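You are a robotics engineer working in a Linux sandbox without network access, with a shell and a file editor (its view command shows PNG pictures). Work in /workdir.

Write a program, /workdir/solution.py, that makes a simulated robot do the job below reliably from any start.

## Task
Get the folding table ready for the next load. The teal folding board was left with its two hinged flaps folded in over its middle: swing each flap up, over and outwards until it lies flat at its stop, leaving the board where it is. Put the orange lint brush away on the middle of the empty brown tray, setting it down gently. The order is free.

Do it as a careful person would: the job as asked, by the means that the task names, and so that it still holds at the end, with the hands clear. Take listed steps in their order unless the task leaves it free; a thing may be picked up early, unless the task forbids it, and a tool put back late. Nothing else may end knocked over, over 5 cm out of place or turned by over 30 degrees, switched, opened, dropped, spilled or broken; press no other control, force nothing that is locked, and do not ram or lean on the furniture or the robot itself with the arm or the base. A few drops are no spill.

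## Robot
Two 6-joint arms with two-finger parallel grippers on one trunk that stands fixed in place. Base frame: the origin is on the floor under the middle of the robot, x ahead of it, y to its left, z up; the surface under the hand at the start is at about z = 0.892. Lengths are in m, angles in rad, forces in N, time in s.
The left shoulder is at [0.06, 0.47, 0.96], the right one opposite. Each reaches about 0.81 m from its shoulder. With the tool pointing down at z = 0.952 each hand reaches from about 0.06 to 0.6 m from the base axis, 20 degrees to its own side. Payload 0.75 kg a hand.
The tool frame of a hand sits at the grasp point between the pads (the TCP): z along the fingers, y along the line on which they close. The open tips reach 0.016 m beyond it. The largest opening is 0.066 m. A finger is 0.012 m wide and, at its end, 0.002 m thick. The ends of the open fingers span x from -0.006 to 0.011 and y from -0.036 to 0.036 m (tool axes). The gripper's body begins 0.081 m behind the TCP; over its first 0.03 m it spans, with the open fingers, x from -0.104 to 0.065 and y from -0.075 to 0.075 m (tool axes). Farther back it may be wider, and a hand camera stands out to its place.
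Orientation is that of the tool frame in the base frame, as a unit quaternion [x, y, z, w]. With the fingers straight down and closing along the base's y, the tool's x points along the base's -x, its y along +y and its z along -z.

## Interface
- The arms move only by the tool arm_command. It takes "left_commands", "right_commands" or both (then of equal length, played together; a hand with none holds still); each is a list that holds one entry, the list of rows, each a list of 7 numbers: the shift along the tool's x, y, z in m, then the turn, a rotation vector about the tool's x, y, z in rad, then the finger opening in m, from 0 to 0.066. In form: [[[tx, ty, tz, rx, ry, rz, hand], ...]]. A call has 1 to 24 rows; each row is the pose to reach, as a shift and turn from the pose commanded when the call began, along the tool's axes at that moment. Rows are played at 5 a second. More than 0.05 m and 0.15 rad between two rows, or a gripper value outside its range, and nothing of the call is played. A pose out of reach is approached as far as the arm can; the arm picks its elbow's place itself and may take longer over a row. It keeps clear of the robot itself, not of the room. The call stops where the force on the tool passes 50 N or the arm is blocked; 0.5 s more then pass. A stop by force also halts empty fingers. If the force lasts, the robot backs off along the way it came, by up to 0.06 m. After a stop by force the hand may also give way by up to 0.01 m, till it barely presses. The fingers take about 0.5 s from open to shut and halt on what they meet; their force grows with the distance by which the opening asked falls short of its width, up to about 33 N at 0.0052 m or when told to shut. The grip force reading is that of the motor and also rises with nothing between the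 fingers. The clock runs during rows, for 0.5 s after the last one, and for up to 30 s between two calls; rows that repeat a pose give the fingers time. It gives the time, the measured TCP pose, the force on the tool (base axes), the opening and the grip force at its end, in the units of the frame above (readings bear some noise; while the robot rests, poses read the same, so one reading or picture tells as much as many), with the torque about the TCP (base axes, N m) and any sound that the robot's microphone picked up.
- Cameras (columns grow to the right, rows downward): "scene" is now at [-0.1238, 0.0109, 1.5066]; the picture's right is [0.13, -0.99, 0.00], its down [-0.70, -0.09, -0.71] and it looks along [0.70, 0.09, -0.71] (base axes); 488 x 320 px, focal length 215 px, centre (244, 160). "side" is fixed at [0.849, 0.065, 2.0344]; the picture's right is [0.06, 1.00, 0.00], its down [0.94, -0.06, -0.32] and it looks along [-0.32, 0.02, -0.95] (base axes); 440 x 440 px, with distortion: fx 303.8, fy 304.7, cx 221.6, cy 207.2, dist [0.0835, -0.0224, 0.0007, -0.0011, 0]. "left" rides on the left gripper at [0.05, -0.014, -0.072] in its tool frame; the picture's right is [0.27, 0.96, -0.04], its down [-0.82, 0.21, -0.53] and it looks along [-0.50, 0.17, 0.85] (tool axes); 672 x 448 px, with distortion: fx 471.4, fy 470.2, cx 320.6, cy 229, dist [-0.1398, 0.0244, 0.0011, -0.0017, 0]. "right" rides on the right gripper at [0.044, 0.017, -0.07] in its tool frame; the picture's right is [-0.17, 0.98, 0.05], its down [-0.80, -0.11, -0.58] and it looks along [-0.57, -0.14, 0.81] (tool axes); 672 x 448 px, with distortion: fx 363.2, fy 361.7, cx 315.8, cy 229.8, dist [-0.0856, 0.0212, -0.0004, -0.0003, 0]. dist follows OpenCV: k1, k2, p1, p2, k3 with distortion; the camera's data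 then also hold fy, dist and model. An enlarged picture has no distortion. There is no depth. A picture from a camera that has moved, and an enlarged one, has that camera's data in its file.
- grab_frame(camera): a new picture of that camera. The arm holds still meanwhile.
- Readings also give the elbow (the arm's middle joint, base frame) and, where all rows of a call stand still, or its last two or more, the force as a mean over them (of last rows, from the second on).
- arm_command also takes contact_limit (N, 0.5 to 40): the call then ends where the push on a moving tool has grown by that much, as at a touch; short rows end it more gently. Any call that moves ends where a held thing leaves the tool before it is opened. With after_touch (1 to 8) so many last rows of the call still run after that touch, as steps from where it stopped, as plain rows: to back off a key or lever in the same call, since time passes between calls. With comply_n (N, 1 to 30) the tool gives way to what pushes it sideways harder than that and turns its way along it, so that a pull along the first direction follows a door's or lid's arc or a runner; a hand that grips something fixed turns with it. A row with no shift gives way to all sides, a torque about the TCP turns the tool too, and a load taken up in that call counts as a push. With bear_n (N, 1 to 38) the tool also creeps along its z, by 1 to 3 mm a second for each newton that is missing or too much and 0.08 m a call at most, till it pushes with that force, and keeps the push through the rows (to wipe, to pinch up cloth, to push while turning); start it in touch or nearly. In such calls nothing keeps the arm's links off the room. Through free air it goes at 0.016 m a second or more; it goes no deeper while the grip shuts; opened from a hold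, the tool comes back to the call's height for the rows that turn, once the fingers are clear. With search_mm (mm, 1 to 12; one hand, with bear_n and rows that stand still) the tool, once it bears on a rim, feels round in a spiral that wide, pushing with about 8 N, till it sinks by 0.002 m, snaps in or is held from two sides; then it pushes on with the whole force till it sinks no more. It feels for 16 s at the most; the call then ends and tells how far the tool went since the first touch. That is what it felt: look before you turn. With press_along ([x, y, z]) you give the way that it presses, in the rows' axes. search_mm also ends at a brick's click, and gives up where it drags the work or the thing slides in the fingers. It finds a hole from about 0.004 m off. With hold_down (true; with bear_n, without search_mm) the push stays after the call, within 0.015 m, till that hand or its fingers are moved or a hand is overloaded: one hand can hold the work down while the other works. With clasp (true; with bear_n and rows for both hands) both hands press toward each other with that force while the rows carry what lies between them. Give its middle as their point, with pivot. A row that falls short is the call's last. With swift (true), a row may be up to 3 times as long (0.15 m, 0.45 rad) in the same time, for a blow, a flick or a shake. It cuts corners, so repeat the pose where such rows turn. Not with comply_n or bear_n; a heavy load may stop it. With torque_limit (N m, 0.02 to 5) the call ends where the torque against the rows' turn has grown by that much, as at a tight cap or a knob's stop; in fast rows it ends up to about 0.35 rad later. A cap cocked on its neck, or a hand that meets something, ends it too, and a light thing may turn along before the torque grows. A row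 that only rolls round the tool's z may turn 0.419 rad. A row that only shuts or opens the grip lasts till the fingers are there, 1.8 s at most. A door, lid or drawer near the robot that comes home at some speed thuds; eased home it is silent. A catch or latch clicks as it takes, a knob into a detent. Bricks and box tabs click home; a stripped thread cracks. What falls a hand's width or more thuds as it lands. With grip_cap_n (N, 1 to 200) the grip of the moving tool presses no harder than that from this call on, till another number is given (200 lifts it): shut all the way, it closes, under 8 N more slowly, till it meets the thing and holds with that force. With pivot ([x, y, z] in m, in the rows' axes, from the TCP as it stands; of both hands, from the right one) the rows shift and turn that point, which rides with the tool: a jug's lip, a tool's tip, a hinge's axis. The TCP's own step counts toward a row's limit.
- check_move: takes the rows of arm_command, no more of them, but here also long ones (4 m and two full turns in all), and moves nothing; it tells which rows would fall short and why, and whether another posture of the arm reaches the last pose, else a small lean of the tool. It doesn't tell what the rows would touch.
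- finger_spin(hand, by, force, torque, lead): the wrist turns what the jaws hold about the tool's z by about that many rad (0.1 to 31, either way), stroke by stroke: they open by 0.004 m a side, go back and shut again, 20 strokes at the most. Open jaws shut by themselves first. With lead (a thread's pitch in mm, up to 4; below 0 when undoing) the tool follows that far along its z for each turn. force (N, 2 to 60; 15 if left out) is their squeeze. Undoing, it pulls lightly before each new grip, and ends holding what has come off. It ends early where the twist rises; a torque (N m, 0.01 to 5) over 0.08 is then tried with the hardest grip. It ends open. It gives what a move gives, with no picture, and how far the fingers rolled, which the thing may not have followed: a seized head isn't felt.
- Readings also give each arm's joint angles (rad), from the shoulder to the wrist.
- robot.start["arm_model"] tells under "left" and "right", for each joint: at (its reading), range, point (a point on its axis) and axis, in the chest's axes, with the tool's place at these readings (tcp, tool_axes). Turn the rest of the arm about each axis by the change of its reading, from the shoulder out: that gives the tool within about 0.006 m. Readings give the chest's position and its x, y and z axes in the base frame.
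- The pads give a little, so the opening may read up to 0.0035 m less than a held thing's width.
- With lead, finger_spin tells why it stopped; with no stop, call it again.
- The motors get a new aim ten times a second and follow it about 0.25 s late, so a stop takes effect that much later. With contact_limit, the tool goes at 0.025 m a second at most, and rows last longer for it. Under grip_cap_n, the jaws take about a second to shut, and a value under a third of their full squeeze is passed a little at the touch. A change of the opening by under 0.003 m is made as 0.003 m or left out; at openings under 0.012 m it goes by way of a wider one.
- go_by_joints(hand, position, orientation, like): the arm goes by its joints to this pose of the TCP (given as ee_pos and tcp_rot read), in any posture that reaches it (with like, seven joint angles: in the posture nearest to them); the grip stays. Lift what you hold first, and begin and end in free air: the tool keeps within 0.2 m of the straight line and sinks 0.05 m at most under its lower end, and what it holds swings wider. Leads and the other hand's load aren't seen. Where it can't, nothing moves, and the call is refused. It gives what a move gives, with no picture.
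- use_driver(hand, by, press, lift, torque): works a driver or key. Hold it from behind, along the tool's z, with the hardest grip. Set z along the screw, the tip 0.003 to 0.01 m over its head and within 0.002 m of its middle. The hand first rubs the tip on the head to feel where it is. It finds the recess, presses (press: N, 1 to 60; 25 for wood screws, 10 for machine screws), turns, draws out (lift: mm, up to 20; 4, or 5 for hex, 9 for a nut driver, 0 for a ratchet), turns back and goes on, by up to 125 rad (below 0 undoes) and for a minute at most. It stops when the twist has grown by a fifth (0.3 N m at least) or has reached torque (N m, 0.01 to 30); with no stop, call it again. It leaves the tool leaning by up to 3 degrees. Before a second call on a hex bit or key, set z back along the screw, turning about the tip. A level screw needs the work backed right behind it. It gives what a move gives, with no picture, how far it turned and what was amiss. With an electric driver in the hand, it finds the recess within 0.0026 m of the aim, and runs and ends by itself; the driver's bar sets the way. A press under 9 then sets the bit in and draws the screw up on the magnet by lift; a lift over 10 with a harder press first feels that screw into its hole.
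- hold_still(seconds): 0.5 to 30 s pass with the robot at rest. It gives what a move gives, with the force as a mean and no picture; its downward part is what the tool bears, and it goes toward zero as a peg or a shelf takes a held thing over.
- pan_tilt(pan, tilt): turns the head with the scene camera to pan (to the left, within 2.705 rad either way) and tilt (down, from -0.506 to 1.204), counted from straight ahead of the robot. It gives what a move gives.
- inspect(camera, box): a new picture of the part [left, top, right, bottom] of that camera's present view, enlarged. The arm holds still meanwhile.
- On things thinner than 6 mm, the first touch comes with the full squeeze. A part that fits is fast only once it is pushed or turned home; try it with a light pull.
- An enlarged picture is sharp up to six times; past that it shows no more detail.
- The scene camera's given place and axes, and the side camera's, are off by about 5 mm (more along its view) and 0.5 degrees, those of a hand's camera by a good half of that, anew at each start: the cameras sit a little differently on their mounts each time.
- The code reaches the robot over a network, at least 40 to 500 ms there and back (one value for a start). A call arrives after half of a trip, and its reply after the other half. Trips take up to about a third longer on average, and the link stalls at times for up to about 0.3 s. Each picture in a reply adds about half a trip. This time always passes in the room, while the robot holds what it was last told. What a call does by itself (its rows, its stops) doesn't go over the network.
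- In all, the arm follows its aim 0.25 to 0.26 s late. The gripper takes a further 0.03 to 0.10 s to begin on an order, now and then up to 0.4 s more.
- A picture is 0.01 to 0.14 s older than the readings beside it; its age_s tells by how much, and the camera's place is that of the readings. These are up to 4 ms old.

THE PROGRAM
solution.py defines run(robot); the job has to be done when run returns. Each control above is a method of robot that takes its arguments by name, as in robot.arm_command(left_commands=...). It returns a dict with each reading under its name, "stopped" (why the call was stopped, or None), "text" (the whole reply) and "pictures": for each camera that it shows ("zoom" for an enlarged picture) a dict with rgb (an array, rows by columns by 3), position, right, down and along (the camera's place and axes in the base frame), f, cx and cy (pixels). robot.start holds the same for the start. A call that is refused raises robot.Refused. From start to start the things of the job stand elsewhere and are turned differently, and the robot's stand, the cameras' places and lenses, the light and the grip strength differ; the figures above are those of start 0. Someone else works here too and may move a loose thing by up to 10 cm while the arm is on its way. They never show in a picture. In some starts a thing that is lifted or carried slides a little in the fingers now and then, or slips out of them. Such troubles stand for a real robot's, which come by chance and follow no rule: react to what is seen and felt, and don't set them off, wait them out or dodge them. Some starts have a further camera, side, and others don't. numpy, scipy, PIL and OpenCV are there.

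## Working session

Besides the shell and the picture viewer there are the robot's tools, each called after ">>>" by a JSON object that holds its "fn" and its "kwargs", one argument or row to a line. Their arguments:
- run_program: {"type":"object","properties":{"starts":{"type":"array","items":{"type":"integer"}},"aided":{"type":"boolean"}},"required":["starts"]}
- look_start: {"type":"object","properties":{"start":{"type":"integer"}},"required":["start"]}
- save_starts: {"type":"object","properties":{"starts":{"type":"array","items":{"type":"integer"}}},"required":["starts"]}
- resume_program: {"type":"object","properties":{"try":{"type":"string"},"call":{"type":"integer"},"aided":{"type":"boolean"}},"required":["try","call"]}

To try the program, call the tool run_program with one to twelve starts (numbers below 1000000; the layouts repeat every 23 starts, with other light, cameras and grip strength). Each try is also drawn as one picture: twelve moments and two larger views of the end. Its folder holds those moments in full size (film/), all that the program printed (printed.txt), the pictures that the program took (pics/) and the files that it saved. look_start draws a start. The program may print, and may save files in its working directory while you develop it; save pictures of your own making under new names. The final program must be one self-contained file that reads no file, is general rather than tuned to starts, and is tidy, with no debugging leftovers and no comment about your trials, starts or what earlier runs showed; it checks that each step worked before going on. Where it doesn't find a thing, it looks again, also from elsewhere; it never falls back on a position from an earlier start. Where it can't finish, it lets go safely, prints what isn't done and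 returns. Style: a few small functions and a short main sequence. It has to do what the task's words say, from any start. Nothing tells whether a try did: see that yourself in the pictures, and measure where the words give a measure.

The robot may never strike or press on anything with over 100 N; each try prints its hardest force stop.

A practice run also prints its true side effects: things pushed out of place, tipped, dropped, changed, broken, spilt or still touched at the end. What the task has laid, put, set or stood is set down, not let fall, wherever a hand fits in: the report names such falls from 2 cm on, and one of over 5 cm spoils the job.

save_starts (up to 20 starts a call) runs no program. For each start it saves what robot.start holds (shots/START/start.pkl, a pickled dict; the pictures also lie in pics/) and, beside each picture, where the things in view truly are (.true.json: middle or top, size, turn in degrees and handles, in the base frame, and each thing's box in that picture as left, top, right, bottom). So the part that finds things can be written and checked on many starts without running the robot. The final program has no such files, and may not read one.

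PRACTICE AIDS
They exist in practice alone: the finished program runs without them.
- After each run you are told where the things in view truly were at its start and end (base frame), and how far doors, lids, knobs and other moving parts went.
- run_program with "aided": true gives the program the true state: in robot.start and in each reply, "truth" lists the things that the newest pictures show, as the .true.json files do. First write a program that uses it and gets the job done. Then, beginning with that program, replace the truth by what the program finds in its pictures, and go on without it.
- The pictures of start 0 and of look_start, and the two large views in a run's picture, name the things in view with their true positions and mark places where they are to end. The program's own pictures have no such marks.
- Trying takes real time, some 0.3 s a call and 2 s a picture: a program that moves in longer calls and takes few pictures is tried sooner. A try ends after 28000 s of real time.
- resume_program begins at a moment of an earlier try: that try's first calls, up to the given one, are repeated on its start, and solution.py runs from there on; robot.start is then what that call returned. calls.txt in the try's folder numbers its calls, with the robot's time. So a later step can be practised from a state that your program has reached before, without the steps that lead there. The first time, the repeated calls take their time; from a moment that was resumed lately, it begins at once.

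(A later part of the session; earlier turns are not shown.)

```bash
            edges = np.roll(hull, -1, 0) - hull
            normals = edges[:, ::-1] * [1, -1] / (np.linalg.norm(edges, axis=1, keepdims=True) + 1e-12)
            distances.append((rays @ normals.T - (hull * normals).sum(axis=1)).max(axis=1))
        return self.focal * np.min(distances, axis=0)


def fit(misses, spread):
    """The change, likely within spread, that best removes the misses; its cost; the share that then fits."""
    spread = np.array(spread, float)
    basis = np.diag(spread)[:, spread > 0]

    def residuals(x, tolerance):
        miss = misses(basis @ x) / tolerance
        return np.r_[np.sign(miss) * np.sqrt(0.4 * np.log1p(miss ** 2)), x]

    x = np.zeros(basis.shape[1])
    for tolerance in (20, 6, 2):
        result = least_squares(residuals, x, args=(tolerance,), max_nfev=25, ftol=1e-4)
        x = result.x
    return basis @ x, result.cost, np.mean(abs(misses(basis @ x)) < 3)


def detect(view, name, table):
    """Rough guesses at a thing: the patches of its colour within the arms' range, the nearest to its size first."""
    size, found = USUAL_SIZE[name], []
    for blob in view.blobs(name):
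        patch = np.float32(view.on_plane(blob, table + 0.02)[:, :2])
        oddness = abs(np.log(1e-6 + cv2.contourArea(cv2.convexHull(patch)) / (FOOTPRINT[name] * size ** 2)))
        if oddness < 0.95 and 0.1 < patch[:, 0].min() < 0.75 and abs(patch[:, 1]).min() < 1.1:
            middle, (length, width), degrees = cv2.minAreaRect(patch)
            yaw = (np.radians(degrees) + (length > width) * np.pi / 2) % np.pi - np.pi / 2
            place = np.array([*middle, table]) - (name == "board") * heading(yaw) * max(length, width) / 2
            found.append((oddness, Thing(name, place, yaw, size)))
    return [thing for _, thing in sorted(found, key=lambda entry: entry[0])]


def outline_near(view, thing):
    """The outline of the larger patches of the thing's colour that lie mostly where it is expected."""
    slack = view.focal * (0.05 / np.linalg.norm(thing.place - view.place) + 0.1 * (thing.name == "board"))
    blobs = [blob for blob in view.blobs(thing.name) if np.median(view.misses(thing.parts(), view.rays(blob))) < slack]
    return view.outline(thing.name, [blob for blob in blobs if len(blob) > 0.25 * max(map(len, blobs))])


def match(view, guess):
    """The thing near the guess that explains its outline in the picture best."""
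    rays, guesses, flap_spread = outline_near(view, guess), [guess], 0.1 * (guess.name == "board")
    if guess.name == "board":
        guesses += [replace(guess, left=left, right=right) for left, right in grid(*[(0, BALANCED, 2.6)] * 2)]
    spread = [0.05, 0.05, 0, 0.3, 0.01, flap_spread, flap_spread]
    fits = [(*fit(lambda by: view.misses(start.changed(by).parts(), rays), spread), start) for start in guesses]
    change, _, share, start = min(fits, key=lambda entry: entry[1])
    thing = start.changed(change)
    if share < 0.6 or not 0.78 < thing.size / USUAL_SIZE[thing.name] < 1.25:
        raise Failed(f"nothing in view has the shape of the {guess.name}")
    return thing


def camera_slip(views):
    """How far a hand's camera sits off its given place, judged by the open fingers in its pictures."""
    outlines = []
    for view in views:
        (place,), turns = tool_poses(view.camera, view.joints)
        fingers = [place + turns[0].apply(FINGER * [1, sign, 1]) for sign in (1, -1)]
        rays = view.outline("robot", view.blobs("robot"), most=4000)
        near_tips = cdist(rays, view.rays(view.pixels(np.array(fingers)[:, 0]))).min(axis=1) < 0.3
        outlines.append((view, turns[0], fingers, rays[near_tips & (abs(view.misses(fingers, rays)) < 50)]))
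    return fit(lambda slip: np.hstack([view.misses(fingers - turn.apply(slip), rays)
                                       for view, turn, fingers, rays in outlines]), [0.003] * 3)[0]


# ---------------------------------------------------------------- planning

def tightness(margin, ample):
    """A cost that is 0 for an ample margin, 1 for none, and prohibitive beyond."""
    return np.maximum(1 - margin / ample, 0) ** 2 + IMPOSSIBLE * (margin < 0)


def strain(side, places, turns):
    joints = postures(side, places, turns)
    return tightness(np.minimum(joints - JOINT_LOW, JOINT_HIGH - joints), 0.3).sum(axis=1)


def carried(points, places, turns):
    """Where points of the tool lie at each of the poses."""
    return np.atleast_2d(places)[:, None] + points @ turns.as_matrix().transpose(0, 2, 1)


def finger_points(openings):
    closed_by = np.reshape(np.maximum(OPEN - openings, 0), (-1, 1, 1)) * [0, 0.5, 0]
    finger = np.vstack([FINGER, (FINGER[:4] + FINGER[4:]) / 2]) - closed_by
    return np.concatenate([finger, finger * [1, -1, 1]], axis=1)


def clearance(points, parts):
    faces = [ConvexHull(part).equations for part in parts]
    return np.min([(points @ face[:, :3].T + face[:, 3]).max(axis=2).min(axis=1) for face in faces], axis=0)


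def crowding(places, turns, board, others=()):
    """How near the gripper's body comes to the board, to what may stand beside it and to what lies on the table."""
    body = carried(BODY, places, turns)
    beside = [board.placed(grid((0.45, 4), (1.25 * sign, 3 * sign), (0, 0.6))) for sign in (1, -1)]
    above_table = body[..., 2].min(axis=1) - board.place[2] - 0.02
    return 2 * tightness(np.minimum(clearance(body, [*beside, *board.parts(), *others]) - 0.005, above_table), 0.02)


def plan_view(side, board, swivel):
    """A pose from which the hand's camera sees the board's near end past the fingers, swivelled about it."""
    target = board.place + 0.02 * UP
    toward = target - shoulder(side)
    yaw, dip, distance = grid(np.linspace(-1.3, 1.3, 27), np.linspace(0.8, 1.3, 6), np.linspace(0.2, 0.56, 13)).T
    turns = Rotation.from_euler("ZYZ", np.c_[yaw, np.pi / 2 + dip, yaw / 2 + swivel])
    places = target - distance[:, None] * turns.apply([-0.15, 0, 1])
    wanted = 0.7 * np.arctan2(toward[1], toward[0]) + swivel
    best = np.argmin(strain(side, places, turns) + 5 * distance + (dip - 1.1) ** 2 + 3 * (yaw - wanted) ** 2)
    return places[best], turns[best]


def grasp_cost(side, place, turns, board):
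    fingers = carried(finger_points(OPEN), place, turns)
    return (np.max([strain(side, place + way, turns) for way in (0, -turns.apply(HOVER * UP), LIFT * UP)], axis=0)
            + crowding(place, turns, board) + tightness(clearance(fingers, board.parts()) + 0.008, 0.02))


def plan_drop(side, holds, brush, goal, board):
    """For each way to hold the brush: the least cost of setting it down along the goal, and its yaw then."""
    askew = np.tile(np.linspace(-1, 1, 7), 2)
    yaws = goal.yaw + np.repeat([0, np.pi], 7) + askew * (0.45 if goal.name == "tray" else 1.3)
    place = goal.place + GRIP_HEIGHT * brush.size * UP
    costs = [grasp_cost(side, place, Rotation.from_euler("Z", yaw) * holds, board) + 0.5 * off ** 2
             for yaw, off in zip(yaws, askew)]
    return np.min(costs, axis=0), yaws[np.argmin(costs, axis=0)]


def plan_grasp(brush, goal, board):
    """The cost of taking the brush to the goal, the arm for it, and its tool's orientation relative to the brush."""
    end, cant, lean = grid((0, np.pi), np.linspace(-0.15, 0.15, 5), np.linspace(-0.7, 0.7, 15)).T
    holds, plans = Rotation.from_euler("ZXY", np.c_[end, cant, np.pi + lean]), []
    for side in SIDES:
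        costs = (grasp_cost(side, brush.placed(GRIP_HEIGHT * UP), Rotation.from_euler("Z", brush.yaw) * holds, board)
                 + plan_drop(side, holds, brush, goal, board)[0] + 1.5 * lean ** 2 + 40 * cant ** 2)
        plans.append((costs.min(), side, holds[costs.argmin()]))
    return min(plans)


def fork_poses(board, flap, angle, play, aims, flip, inset):
    """For fingers along each of the aims: how they hold a flap near its corner between them, with some play.

    Gives the poses, the openings that this takes, and the shifts that draw the fingers off the flap.
    While the flap passes upright and weighs nothing on them, they go on along its edge by the inset.
    """
    along, outward = heading(board.yaw), SIDES[flap] * heading(board.yaw + np.pi / 2)
    radial, normal = outward * np.cos(angle) + UP * np.sin(angle), UP * np.cos(angle) - outward * np.sin(angle)
    corner = board.place + board.size * (outward / 2 + HINGE_HEIGHT * UP + FLAP_WIDTH * radial - FLAP_OFFSET * normal)
    sine = (aims @ normal)[:, None]
    cosine = np.sqrt(1 + 1e-9 - sine ** 2)
    inward, closing = (aims - sine * normal) / cosine, flip * (normal - sine * aims) / cosine
    edges, margins = np.array([along, -radial]), np.array([np.interp(angle, (1.2, 1.8), (inset, 0)), 0]) + 0.016
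    crossing = inward @ edges.T
    depth = ((margins + 0.007 * abs(crossing[:, ::-1])) / np.maximum(crossing, 0.01)).min(axis=1, keepdims=True)
    entry = corner + margins @ edges - depth * inward
    openings = (play + PLATE * board.size + OVERLAP * abs(sine)) / cosine
    tips = entry + inward * (OVERLAP * cosine + np.minimum(openings, OPEN) * abs(sine) / 2) + normal * OVERLAP * sine / 2
    places, turns = tips - TIP * aims, Rotation.from_matrix(np.dstack([np.cross(closing, aims), closing, aims]))
    lowest = carried(finger_points(openings), places, turns)[..., 2].min(axis=1)
    places[:, 2] += np.maximum(board.place[2] - lowest, 0)
    return places, turns, openings[:, 0], -inward * (OVERLAP * cosine + 0.01)


def plan_swing(work, side, flap, stations, flip, inset):
    """The least cost of leading a flap through the stations (angle, play), and the fingers' direction at each."""
    board, others = work.known["board"], work.known["brush"].parts() if "brush" in work.known else []
    aims = Rotation.from_euler("ZY", grid(np.linspace(-1.5, 1.5, 31), np.linspace(0.1, 1.4, 14))).apply([1, 0, 0])
    fixed = [part for part, name in zip(board.parts(), ("middle", *SIDES)) if name != flap]
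    totals, before, links = np.zeros(len(aims)), None, []
    for index, (angle, play) in enumerate(stations):
        places, turns, openings, away = fork_poses(board, flap, angle, play, aims, flip, inset)
        joints = postures(side, places, turns)
        if index:
            steps = totals[:, None] + 2 * cdist(before, joints, "sqeuclidean")
            totals, links = steps.min(axis=0), [steps.argmin(axis=0)] + links
        totals += tightness(OPEN - openings, 0.04)
        for at in [places] if 0 < index < len(stations) - 1 else [places, places + away]:
            fingers = carried(finger_points(openings), at, turns)
            in_litter = work.overview.litter(fingers) * (fingers[..., 2] < board.place[2] + 0.025)
            totals += (strain(side, at, turns) + crowding(at, turns, replace(board, **{flap: angle}), others)
                       + tightness(clearance(fingers, fixed + others), 0.012) + 0.3 * in_litter.sum(axis=1))
        if totals.min() >= IMPOSSIBLE:
            return IMPOSSIBLE, None
        before = joints
    chosen = list(itertools.accumulate(links, lambda later, link: link[later], initial=totals.argmin()))
    return totals.min(), aims[chosen[::-1]]


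def choose_swing(work, flap):
    """The arm and the path that lay a flap flat or, where that is too far for one arm, stand it upright."""
    board, plans = work.known["board"], []
    start = getattr(board, flap)
    strokes = [(0, 0), (0, 0.035)] + [(BALANCED - 0.06, 0)] * int(start > BALANCED + 0.25)
    for (end, inset), side, flip in itertools.product(strokes, SIDES, (1, -1)):
        angles = np.linspace(start, end, int((start - end) / 0.18) + 2)
        stations = [(start, WIDE_PLAY)] + [(angle, PLAY) for angle in angles]
        cost, aims = plan_swing(work, side, flap, stations, flip, inset)
        plans.append((cost + 5 * (end > 0), side, stations, aims, flip, inset))
    cost, side, stations, aims, flip, inset = min(plans, key=lambda plan: plan[0])
    if cost >= IMPOSSIBLE or start < 0.3:
        raise Failed(f"no hand gets at the {flap} flap")
    places, turns, openings, aways = zip(*[fork_poses(board, flap, *station, aim[None], flip, inset)
                                           for station, aim in zip(stations, aims)])
    return work.arms[side], np.vstack(places), Rotation.concatenate(turns), np.hstack(openings), np.vstack(aways)


def bare_spot(work):
    """The emptiest place on the table that both arms reach."""
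    spots = grid(np.linspace(0.34, 0.44, 6), np.linspace(-0.04, 0.04, 5), [work.table])
    around = grid(*[np.linspace(-0.065, 0.065, 9)] * 2, [0])
    stretch = cdist(spots, [shoulder(side) for side in SIDES]).max(axis=1)
    return Thing("spot", spots[np.argmin(work.overview.litter(spots[:, None] + around).mean(axis=1) + stretch)], 0, 0)


# ---------------------------------------------------------------- the robot

class Arm:
    """One arm, moved to real poses in spite of its joints' offsets and lag."""

    def __init__(self, robot, side):
        self.robot, self.side, self.offsets = robot, side, np.zeros(6)
        self.read(robot.start)
        self.command, self.ways, self.trim = np.r_[self.joints, OPEN], np.zeros(6), np.zeros(6)
        self.resting = False

    def read(self, reply):
        mirror = -SIDES[self.side]
        self.joints = np.delete(reply[f"{self.side}_joint angles"], 2) * [mirror, 1, 1, mirror, 1, mirror]
        self.width = reply[f"{self.side}_gripper_width"]

    def pose(self):
        places, turns = tool_poses(self.side, self.joints + self.offsets)
        return places[0], turns[0]

    def postures(self, places, turns):
        return np.clip(postures(self.side, places, turns), JOINT_LOW - 0.03, JOINT_HIGH + 0.02) - self.offsets

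    def lag(self, joints):
        """How far each joint stays behind its command, by weight and friction, after turning the way it last did."""
        places, turns = tool_poses(self.side, joints)
        lever = np.linalg.norm((places - turns.apply(HAND / 2 * UP) - shoulder(self.side))[0, :2])
        weight = np.array([0, 0.003 - 0.053 * lever, -0.006, 0, -0.002, 0])
        friction = np.array([0.003, 0.004 + 0.028 * lever, 0.0075, 0.0035, 0.004, 0.004])
        return weight + friction * self.ways

    def play(self, commands):
        """Plays rows of joint angles and an opening."""
        self.resting = False
        for rows in np.array_split(commands, (len(commands) + 23) // 24):
            places, turns = tool_poses(self.side, np.vstack([self.command, rows]))
            back = turns[0].inv()
            moves = np.c_[back.apply(places[1:] - places[0]), (back * turns[1:]).as_rotvec(), rows[:, 6].clip(0, OPEN)]
            reply = self.robot.arm_command(**{f"{self.side}_commands": [moves.tolist()]})
            self.read(reply)
            self.command = rows[-1]
            if reply["stopped"] or "out of reach" in reply["text"]:
                self.command[:6] = self.joints
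                raise Failed(f"the {self.side} arm fell short ({reply['stopped'] or 'out of reach'})")

    def follow(self, goals, pace, openings=None, free=True):
        """Goes through postures at a pace (m per row). In free air, it learns from where it comes to rest."""
        commands, before = [self.command], self.joints
        openings = np.broadcast_to(self.command[6] if openings is None else openings, len(goals))
        for goal, opening in zip(goals, openings):
            self.ways = np.clip(self.ways + (goal - before) / 0.003, -1, 1)
            for joints, grip, stride in ((before, commands[-1][6], 0.03), (goal, opening, pace)):
                command = np.r_[joints + self.lag(joints) + self.trim, grip]
                start, end = tool_poses(self.side, [commands[-1], command])[0]
                rows = max(np.linalg.norm(end - start) / stride, abs(command - commands[-1]).sum() / 0.13,
                           abs(grip - commands[-1][6]) / stride)
                if rows > 0.2 or joints is goal:
                    commands += list(np.linspace(commands[-1], command, int(rows) + 2)[1:])
            before = goal
        self.play(np.array(commands[1:]))
        if free:
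            self.trim = np.clip(self.command[:6] - self.joints - self.lag(self.joints), -0.02, 0.02)

    def move(self, place, turn, pace=0.02, opening=None, within=0.02):
        """Goes to a pose along a straight line through free air, and creeps on till it is there."""
        for _ in range(3):
            start = self.pose()[0]
            shares = np.linspace(0, 1, int(np.linalg.norm(place - start) / 0.08) + 2)[1:, None]
            between = self.joints + self.offsets + shares * (self.postures(place, turn) - self.joints)
            self.follow(self.postures(start + shares * (place - start), tool_poses(self.side, between)[1]), pace, opening)
            if np.linalg.norm(self.pose()[0] - place) < within:
                break

    def feel_toward(self, place, turn, step):
        """Goes toward a place in steps until the tool stays behind, as at a touch; gives the way that is left."""
        start = self.pose()[0]
        length = np.linalg.norm(place - start)
        for goal in np.linspace(start, place, int(length / step) + 2)[1:]:
            self.follow(self.postures(goal, turn), step / 2, free=False)
            behind, left = (np.array([goal, place]) - self.pose()[0]) @ (place - start) / length
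            if behind > 0.002 + 0.15 * left:
                break
        return left

    def grip(self, opening):
        self.play(np.tile(np.r_[self.command[:6], opening], (3, 1)))

    def rest(self):
        """Backs off along the fingers, opens them, rises and goes out of the way."""
        if self.resting:
            return
        place, turn = self.pose()
        backed = self.postures(place - turn.apply(HOVER * UP), turn)[0]
        self.follow([backed, backed + [0, -0.3, 0.17, 0, 0, 0]], 0.02, [self.command[6], OPEN])
        places, turns = tool_poses(self.side, REST)
        self.read(self.robot.go_by_joints(hand=self.side, position=places[0].tolist(),
                                          orientation=turns[0].as_quat().tolist(), like=np.insert(REST, 2, 0).tolist()))
        self.command, self.ways, self.trim = np.r_[REST, OPEN], np.zeros(6), np.zeros(6)
        self.resting = True


class Workplace:
    """The robot with what it has seen of the table."""

    def __init__(self, robot):
        self.robot, self.known, self.overview = robot, {}, None
        self.arms = {side: Arm(robot, side) for side in SIDES}
        self.errors = {camera: np.zeros(len(doubt)) for camera, doubt in DOUBTS.items()}
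        self.whites = {camera: white_of(robot.start["pictures"][camera]) for camera in DOUBTS}
        self.table = min(arm.pose()[0][2] for arm in self.arms.values()) - 0.22

    def view(self, camera, frame=None):
        reply = self.robot.inspect(camera=camera, box=frame) if frame else self.robot.grab_frame(camera=camera)
        (picture,) = reply["pictures"].values()
        if not frame and white_of(picture).min() > 0.75 * self.whites[camera].min():
            self.whites[camera] = white_of(picture)
        joints = self.arms[camera].joints if camera in SIDES else None
        return View(camera, picture, self.whites[camera], joints).correct(self.errors[camera])

    def outlooks(self, first):
        """Views to search in: of a given hand, of the head as it stands and turned elsewhere, of both hands."""
        if first:
            yield self.view(first)
        for pan in (None, 0.55, -0.55, 0.0):
            if pan is not None:
                self.robot.pan_tilt(pan=pan, tilt=0.75)
            self.overview = self.view("scene")
            yield self.overview
        yield from map(self.view, SIDES)

    def find(self, name, hand=None):
        """Searches for a thing and measures it, in an enlarged picture if the head has seen it."""
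        for view in self.outlooks(hand):
            for guess in filter(None, [self.known.get(name), *detect(view, name, self.table)]):
                try:
                    thing = match(view, guess)
                    if view.camera == "scene":
                        thing = match(self.view("scene", view.frame_around(thing)), thing)
                except Failed:
                    continue
                self.known[name] = thing
                return thing
        raise Failed(f"the {name} is nowhere to be seen")

    def confirm(self, name, arm, slack):
        """Looks at a thing again as the hand gets to it."""
        expected, seen = self.known[name], self.find(name, arm.side)
        if seen.apart(expected) > slack or abs(seen.yaw - expected.yaw) > 0.15:
            raise Failed(f"the {name} is no longer where it was")
        return seen


# ---------------------------------------------------------------- the job

def calibrate(work):
    """Finds the table's height and the errors of cameras and joints that make all views of the board agree."""
    board = work.find("board")
    views, slips = [work.view("scene", work.overview.frame_around(board))], {"scene": np.zeros(3)}
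    for side, arm in work.arms.items():
        for swivel in (-0.55, 0, 0.55):
            arm.move(*plan_view(side, board, swivel), pace=0.03)
            views.append(work.view(side))
        slips[side] = camera_slip(views[-3:])
        arm.rest()
    outlines = [outline_near(view, board) for view in views]

    def unpack(change):
        errors = dict(zip(DOUBTS, np.split(change[7:], [6, 15])))
        return board.changed(change[:7]), {name: np.r_[by[:3] + slips[name], by[3:]] for name, by in errors.items()}

    def misses(change):
        thing, errors = unpack(change)
        parts = thing.parts()
        return np.hstack([view.correct(errors[view.camera]).misses(parts, rays) for view, rays in zip(views, outlines)])

    change, _, share = fit(misses, np.hstack([[0.05, 0.05, 0.05, 0.05, 0.02, 0.1, 0.1], *DOUBTS.values()]))
    if share < 0.7:
        raise Failed("the views of the board do not agree")
    work.known["board"], work.errors = unpack(change)
    work.table = work.known["board"].place[2]
    for side, arm in work.arms.items():
        arm.offsets = work.errors[side][3:]
    return True


def holds_brush(arm, brush):
    return abs(arm.width - BRUSH_WIDTH * brush.size) < 0.008


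def take_brush(work, arm, hold):
    """Checks the brush from just above and grips it by its long sides."""
    brush = work.known["brush"]
    turn = Rotation.from_euler("Z", brush.yaw) * hold
    above = brush.placed(GRIP_HEIGHT * UP) - turn.apply(HOVER * UP)
    arm.move(above + 0.08 * UP, turn, pace=0.03, within=0.1)
    arm.move(above, turn)
    brush = work.confirm("brush", arm, slack=0.02)
    centre, turn = brush.placed(GRIP_HEIGHT * UP), Rotation.from_euler("Z", brush.yaw) * hold
    arm.move(centre - turn.apply(0.04 * UP), turn, pace=0.008, within=0.003)
    if arm.feel_toward(centre, turn, step=0.01) > 0.008:
        raise Failed("the fingers did not get down beside the brush")
    arm.grip(0)
    if not holds_brush(arm, brush):
        arm.grip(OPEN)
        raise Failed("the grip missed the brush")


def carry_over(work, arm, hold, goal):
    """Lifts the brush and takes it to just above the goal, keeping off the board."""
    board, brush = work.known["board"], work.known["brush"]
    (cost,), (yaw,) = plan_drop(arm.side, Rotation.concatenate([hold]), brush, goal, board)
    if cost >= IMPOSSIBLE:
        raise Failed(f"the {goal.name} is out of reach")
    place, turn = arm.pose()
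    place[2] = work.table + GRIP_HEIGHT * brush.size + LIFT
    arm.move(place, turn, pace=0.008, within=0.008)
    too_near = (place - board.place) @ heading(board.yaw) + 0.8 * brush.size
    if too_near > 0:
        arm.move(place - too_near * heading(board.yaw), turn, pace=0.01)
    arm.move(np.r_[goal.place[:2], place[2]], Rotation.from_euler("Z", yaw) * hold, pace=0.015, within=0.003)


def set_down(work, arm):
    """Lowers the brush until it bears on what is under it, then lets go."""
    place, turn = arm.pose()
    place[2] = work.table + GRIP_HEIGHT * work.known["brush"].size - 0.006
    arm.feel_toward(place, turn, step=0.004)
    arm.grip(OPEN)


def put_brush_away(work):
    """Tells whether the brush lies on the middle of the tray; if not, takes it there or to the other arm."""
    tray, brush = work.find("tray"), work.find("brush")
    floor = work.table + TRAY_FLOOR * tray.size * (brush.apart(tray) < tray.size / 3)
    work.known["brush"] = brush = brush.at_height(floor, work.overview.place)
    if brush.apart(tray) < CENTRED:
        return True
    for goal in (tray, bare_spot(work)):
        cost, side, hold = plan_grasp(brush, goal, work.known["board"])
        if cost < IMPOSSIBLE:
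            break
    else:
        raise Failed("the brush is out of reach")
    arm = work.arms[side]
    take_brush(work, arm, hold)
    try:
        carry_over(work, arm, hold, goal)
        if goal is tray and work.find("tray").apart(tray) > 0.006:
            carry_over(work, arm, hold, work.known["tray"])
    finally:
        if holds_brush(arm, brush):
            set_down(work, arm)
    return False


def swing(work, flap):
    """Slips the fingers over a flap's edge, leads it round its hinge and draws them off again."""
    arm, places, turns, openings, aways = choose_swing(work, flap)
    before = places[0] + aways[0]
    above = before - turns[0].apply(HOVER * UP) + 0.02 * UP
    arm.move(above + 0.05 * UP, turns[0], pace=0.03, within=0.1)
    arm.move(above, turns[0])
    work.confirm("board", arm, slack=0.008)
    arm.move(before, turns[0], pace=0.01, opening=openings[0], within=0.003)
    arm.move(places[0], turns[0], pace=0.005)
    path = arm.postures(places, turns)
    for index in range(1, len(path), 4):
        part = slice(index, index + 4)
        arm.follow(path[part], 0.008, openings[part], free=part.stop < len(path) - 1)
    arm.follow(arm.postures(places[-1] + aways[-1], turns[-1]), 0.002, free=False)


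def open_flaps(work):
    """Tells whether both flaps lie flat; if not, swings the uppermost one on."""
    board = work.find("board")
    raised = [flap for flap in SIDES if getattr(board, flap) > FLAT]
    if raised:
        swing(work, min(raised, key=lambda flap: getattr(board, flap)))
    return not raised


def clear_hands(work):
    for arm in work.arms.values():
        arm.rest()
    return True


def complete(work, step, rounds):
    """Repeats a step, each time from clear hands, until it finds its work done."""
    for _ in range(rounds):
        try:
            if clear_hands(work) and step(work):
                return True
        except (Failed, work.robot.Refused) as trouble:
            print(f"Trouble: {trouble}.")
    return False


def run(robot):
    work = Workplace(robot)
    flaps_flat = brush_away = False
    if complete(work, calibrate, 3):
        complete(work, put_brush_away, 8)
        flaps_flat = complete(work, open_flaps, 8)
        brush_away = complete(work, put_brush_away, 4)
    complete(work, clear_hands, 3)
    if not flaps_flat:
        print("Not done: the flaps of the folding board do not both lie flat.")
    if not brush_away:
        print("Not done: the lint brush is not on the middle of the tray.")
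E
cat > dev_tail.py <<'E'


# ================================================================ DEV ONLY
import pickle, time, traceback
np.set_printoptions(precision=4, suppress=True, linewidth=200)
LOG = []; LAST = {}; OUT = open('dev.txt', 'w'); _print = print
def say(*a): _print(*a, file=OUT, flush=True)
def print(*a): say(*a); _print(*a)
class Spy:
    def __init__(s, r): s._r = r; s.start = r.start; s.Refused = r.Refused; s.n = 0; s.seen = {}; s.news = []; LOG.append(('start', {}, r.start)); s.tr(r.start)
    def tr(s, r):
        for t in r.get('truth', []):
            LAST[t['name']] = t
            v = (t['now'], t['pivot'][:2]) if 'flap' in t['name'] else (t['centre'], t.get('yaw'), t.get('tilt')) if t['name'] in ('lint brush', 'amenity tray') else None
            if v and s.seen.get(t['name']) != v: s.seen[t['name']] = v; s.news.append((t['name'].split()[-2], v))
    def __getattr__(s, k):
        def f(**kw):
            r = getattr(s._r, k)(**kw); s.n += 1; LOG.append((k, kw, r)); s.tr(r)
            ex = [l for l in r['text'].split('\n') if not l.startswith(('left', 'right', 'chest', 'head ', 't:'))]
            if k in ('grab_frame', 'inspect'): say('   [%d] %s %s' % (s.n, k, kw['camera']), *s.news); s.news = []
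            elif ex or r['stopped']: print('   [%d] t=%s %s' % (s.n, r.get('t'), k), ex)
            return r
        return f
def wrap(obj, name, show):
    old = getattr(obj, name) if obj else globals()[name]
    def new(*a, **k):
        try: out = old(*a, **k)
        except Failed as e:
            if name == 'match': say('   match failed:', e)
            raise
        show(out, *a, **k); return out
    setattr(obj, name, new) if obj else globals().__setitem__(name, new)
def th(t): return '%s %s yaw %.1f size %.4f' % (t.name, t.place, np.degrees(t.yaw), t.size) + (' flaps %.1f %.1f' % tuple(np.degrees([t.left, t.right])) if t.name == 'board' else '')
FIT = []
wrap(None, 'fit', lambda o, *a: FIT.append(o))
def _m(o, v, g, *a, **k):
    b = min(FIT[-10 if g.name == 'board' else -1:], key=lambda e: e[1]); say('   match', th(o), 'cost %.1f share %.2f' % b[1:]); LOG.append(('match', (v.camera, v.place, v.axes, g.__dict__), o.__dict__))
wrap(None, 'match', _m)
wrap(None, 'plan_grasp', lambda o, b, g, *a: say('PLAN grasp', g.name, g.place, '%.2f' % o[0], o[1], o[2].as_euler('ZXY')))
PL = []
wrap(None, 'plan_swing', lambda o, w, s, f, st, fl, ins: o[0] < 1000 and PL.append('%s%+d/%d/%d:%.1f' % (s[0], fl, np.degrees(st[-1][0]), ins * 1e3, o[0])))
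def _cs(o, w, f):
    d = o[2].apply(UP)[[0, -1]]; say('PLAN swing', f, *PL, '->', o[0].side, len(o[1]), 'yaw', np.degrees(np.arctan2(d[:, 1], d[:, 0])).round(), 'dip', np.degrees(np.arcsin(-d[:, 2])).round()); PL.clear()
wrap(None, 'choose_swing', _cs)
def _cal(o, w):
    say('CAL', th(w.known['board']), 'cost %.1f share %.2f' % FIT[-1][1:], {k: (e * 1e3).round(1) for k, e in w.errors.items()}); LOG.append(('cal', w.errors, w.known['board'].__dict__))
wrap(None, 'calibrate', _cal)
def _f(o, arm, goals, pace, openings=None, free=True):
    g = np.array(goals)[-1]; p = tool_poses(arm.side, g + arm.offsets)[0][0]; r = [e for e in LOG if e[0] == 'arm_command'][-1][2]
    say('   [%d] t=%.0f %s %s err %s w %.4f F %s' % (arm.robot.n, r['t'], arm.side[0], p.round(3), ((arm.pose()[0] - p) * 1e3).round(1), arm.width, np.round(r[arm.side + '_wrist_force'])), *arm.robot.news); arm.robot.news = []
    LOG.append(('follow', dict(side=arm.side, goal=g, joints=arm.joints, command=arm.command.copy(), ways=arm.ways, trim=arm.trim, stopped=not free), None))
wrap(Arm, 'follow', _f)
_run = run
def run(robot):
    try: _run(Spy(robot))
    except Exception: print(traceback.format_exc())
    pickle.dump(LOG, open('log.pkl', 'wb'))
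E
cat > build.sh <<'E'
#!/bin/sh
cd /workdir
if [ "$1" = final ]; then cp main.py solution.py; else cat main.py dev_tail.py > solution.py; fi
python3 -c "import main" && wc -l main.py
E
cat > lg.sh <<'E'
#!/bin/sh
sed -e 's/  */ /g' -e 's/\[ /[/g' -e "s/[,']//g" /workdir/runs/$1/dev.txt | grep -v "\] grab_frame scene$\|\] inspect scene$" | cut -c1-260
E
./build.sh
```

```text
fixed hinge cost 920.3 median px 0.60 shape e-3 [ 15.4 -22.9   8.2  -8.8  -5.5  -1.5   0.   -8.9  -0.2   2.   15.1] tool [ 0. -0.  0.] px 0.00 backlash,sag [0. 0.]
[[ -9.4  -3.8   6.8  22.3 -41.1  20.3]
 [  6.7   0.5  -2.5 -27.8 -22.7  11.2]
 [ -4.5   4.6   0.7 -13.3 -15.4 -40. ]
 [ 18.4   6.9  -7.9 -34.6  13.5  48.8]
 [ -1.5   7.7  -5.1  25.3 -39.2 -36. ]
 [ 10.1   4.3   1.3 -11.3   4.6  55.7]
 [ -6.3   8.6  -8.   15.5   7.2 -53.5]]
[[ 2.9  0.2  0.1 -3.7  0. ]
 [ 1.7 -0.7  0.2 -0.5  0.2]
 [-1.3  2.3  0.3  7.8 -0.9]
 [-2.6  0.3 -0.2  6.3  0.1]]
760 main.py
```

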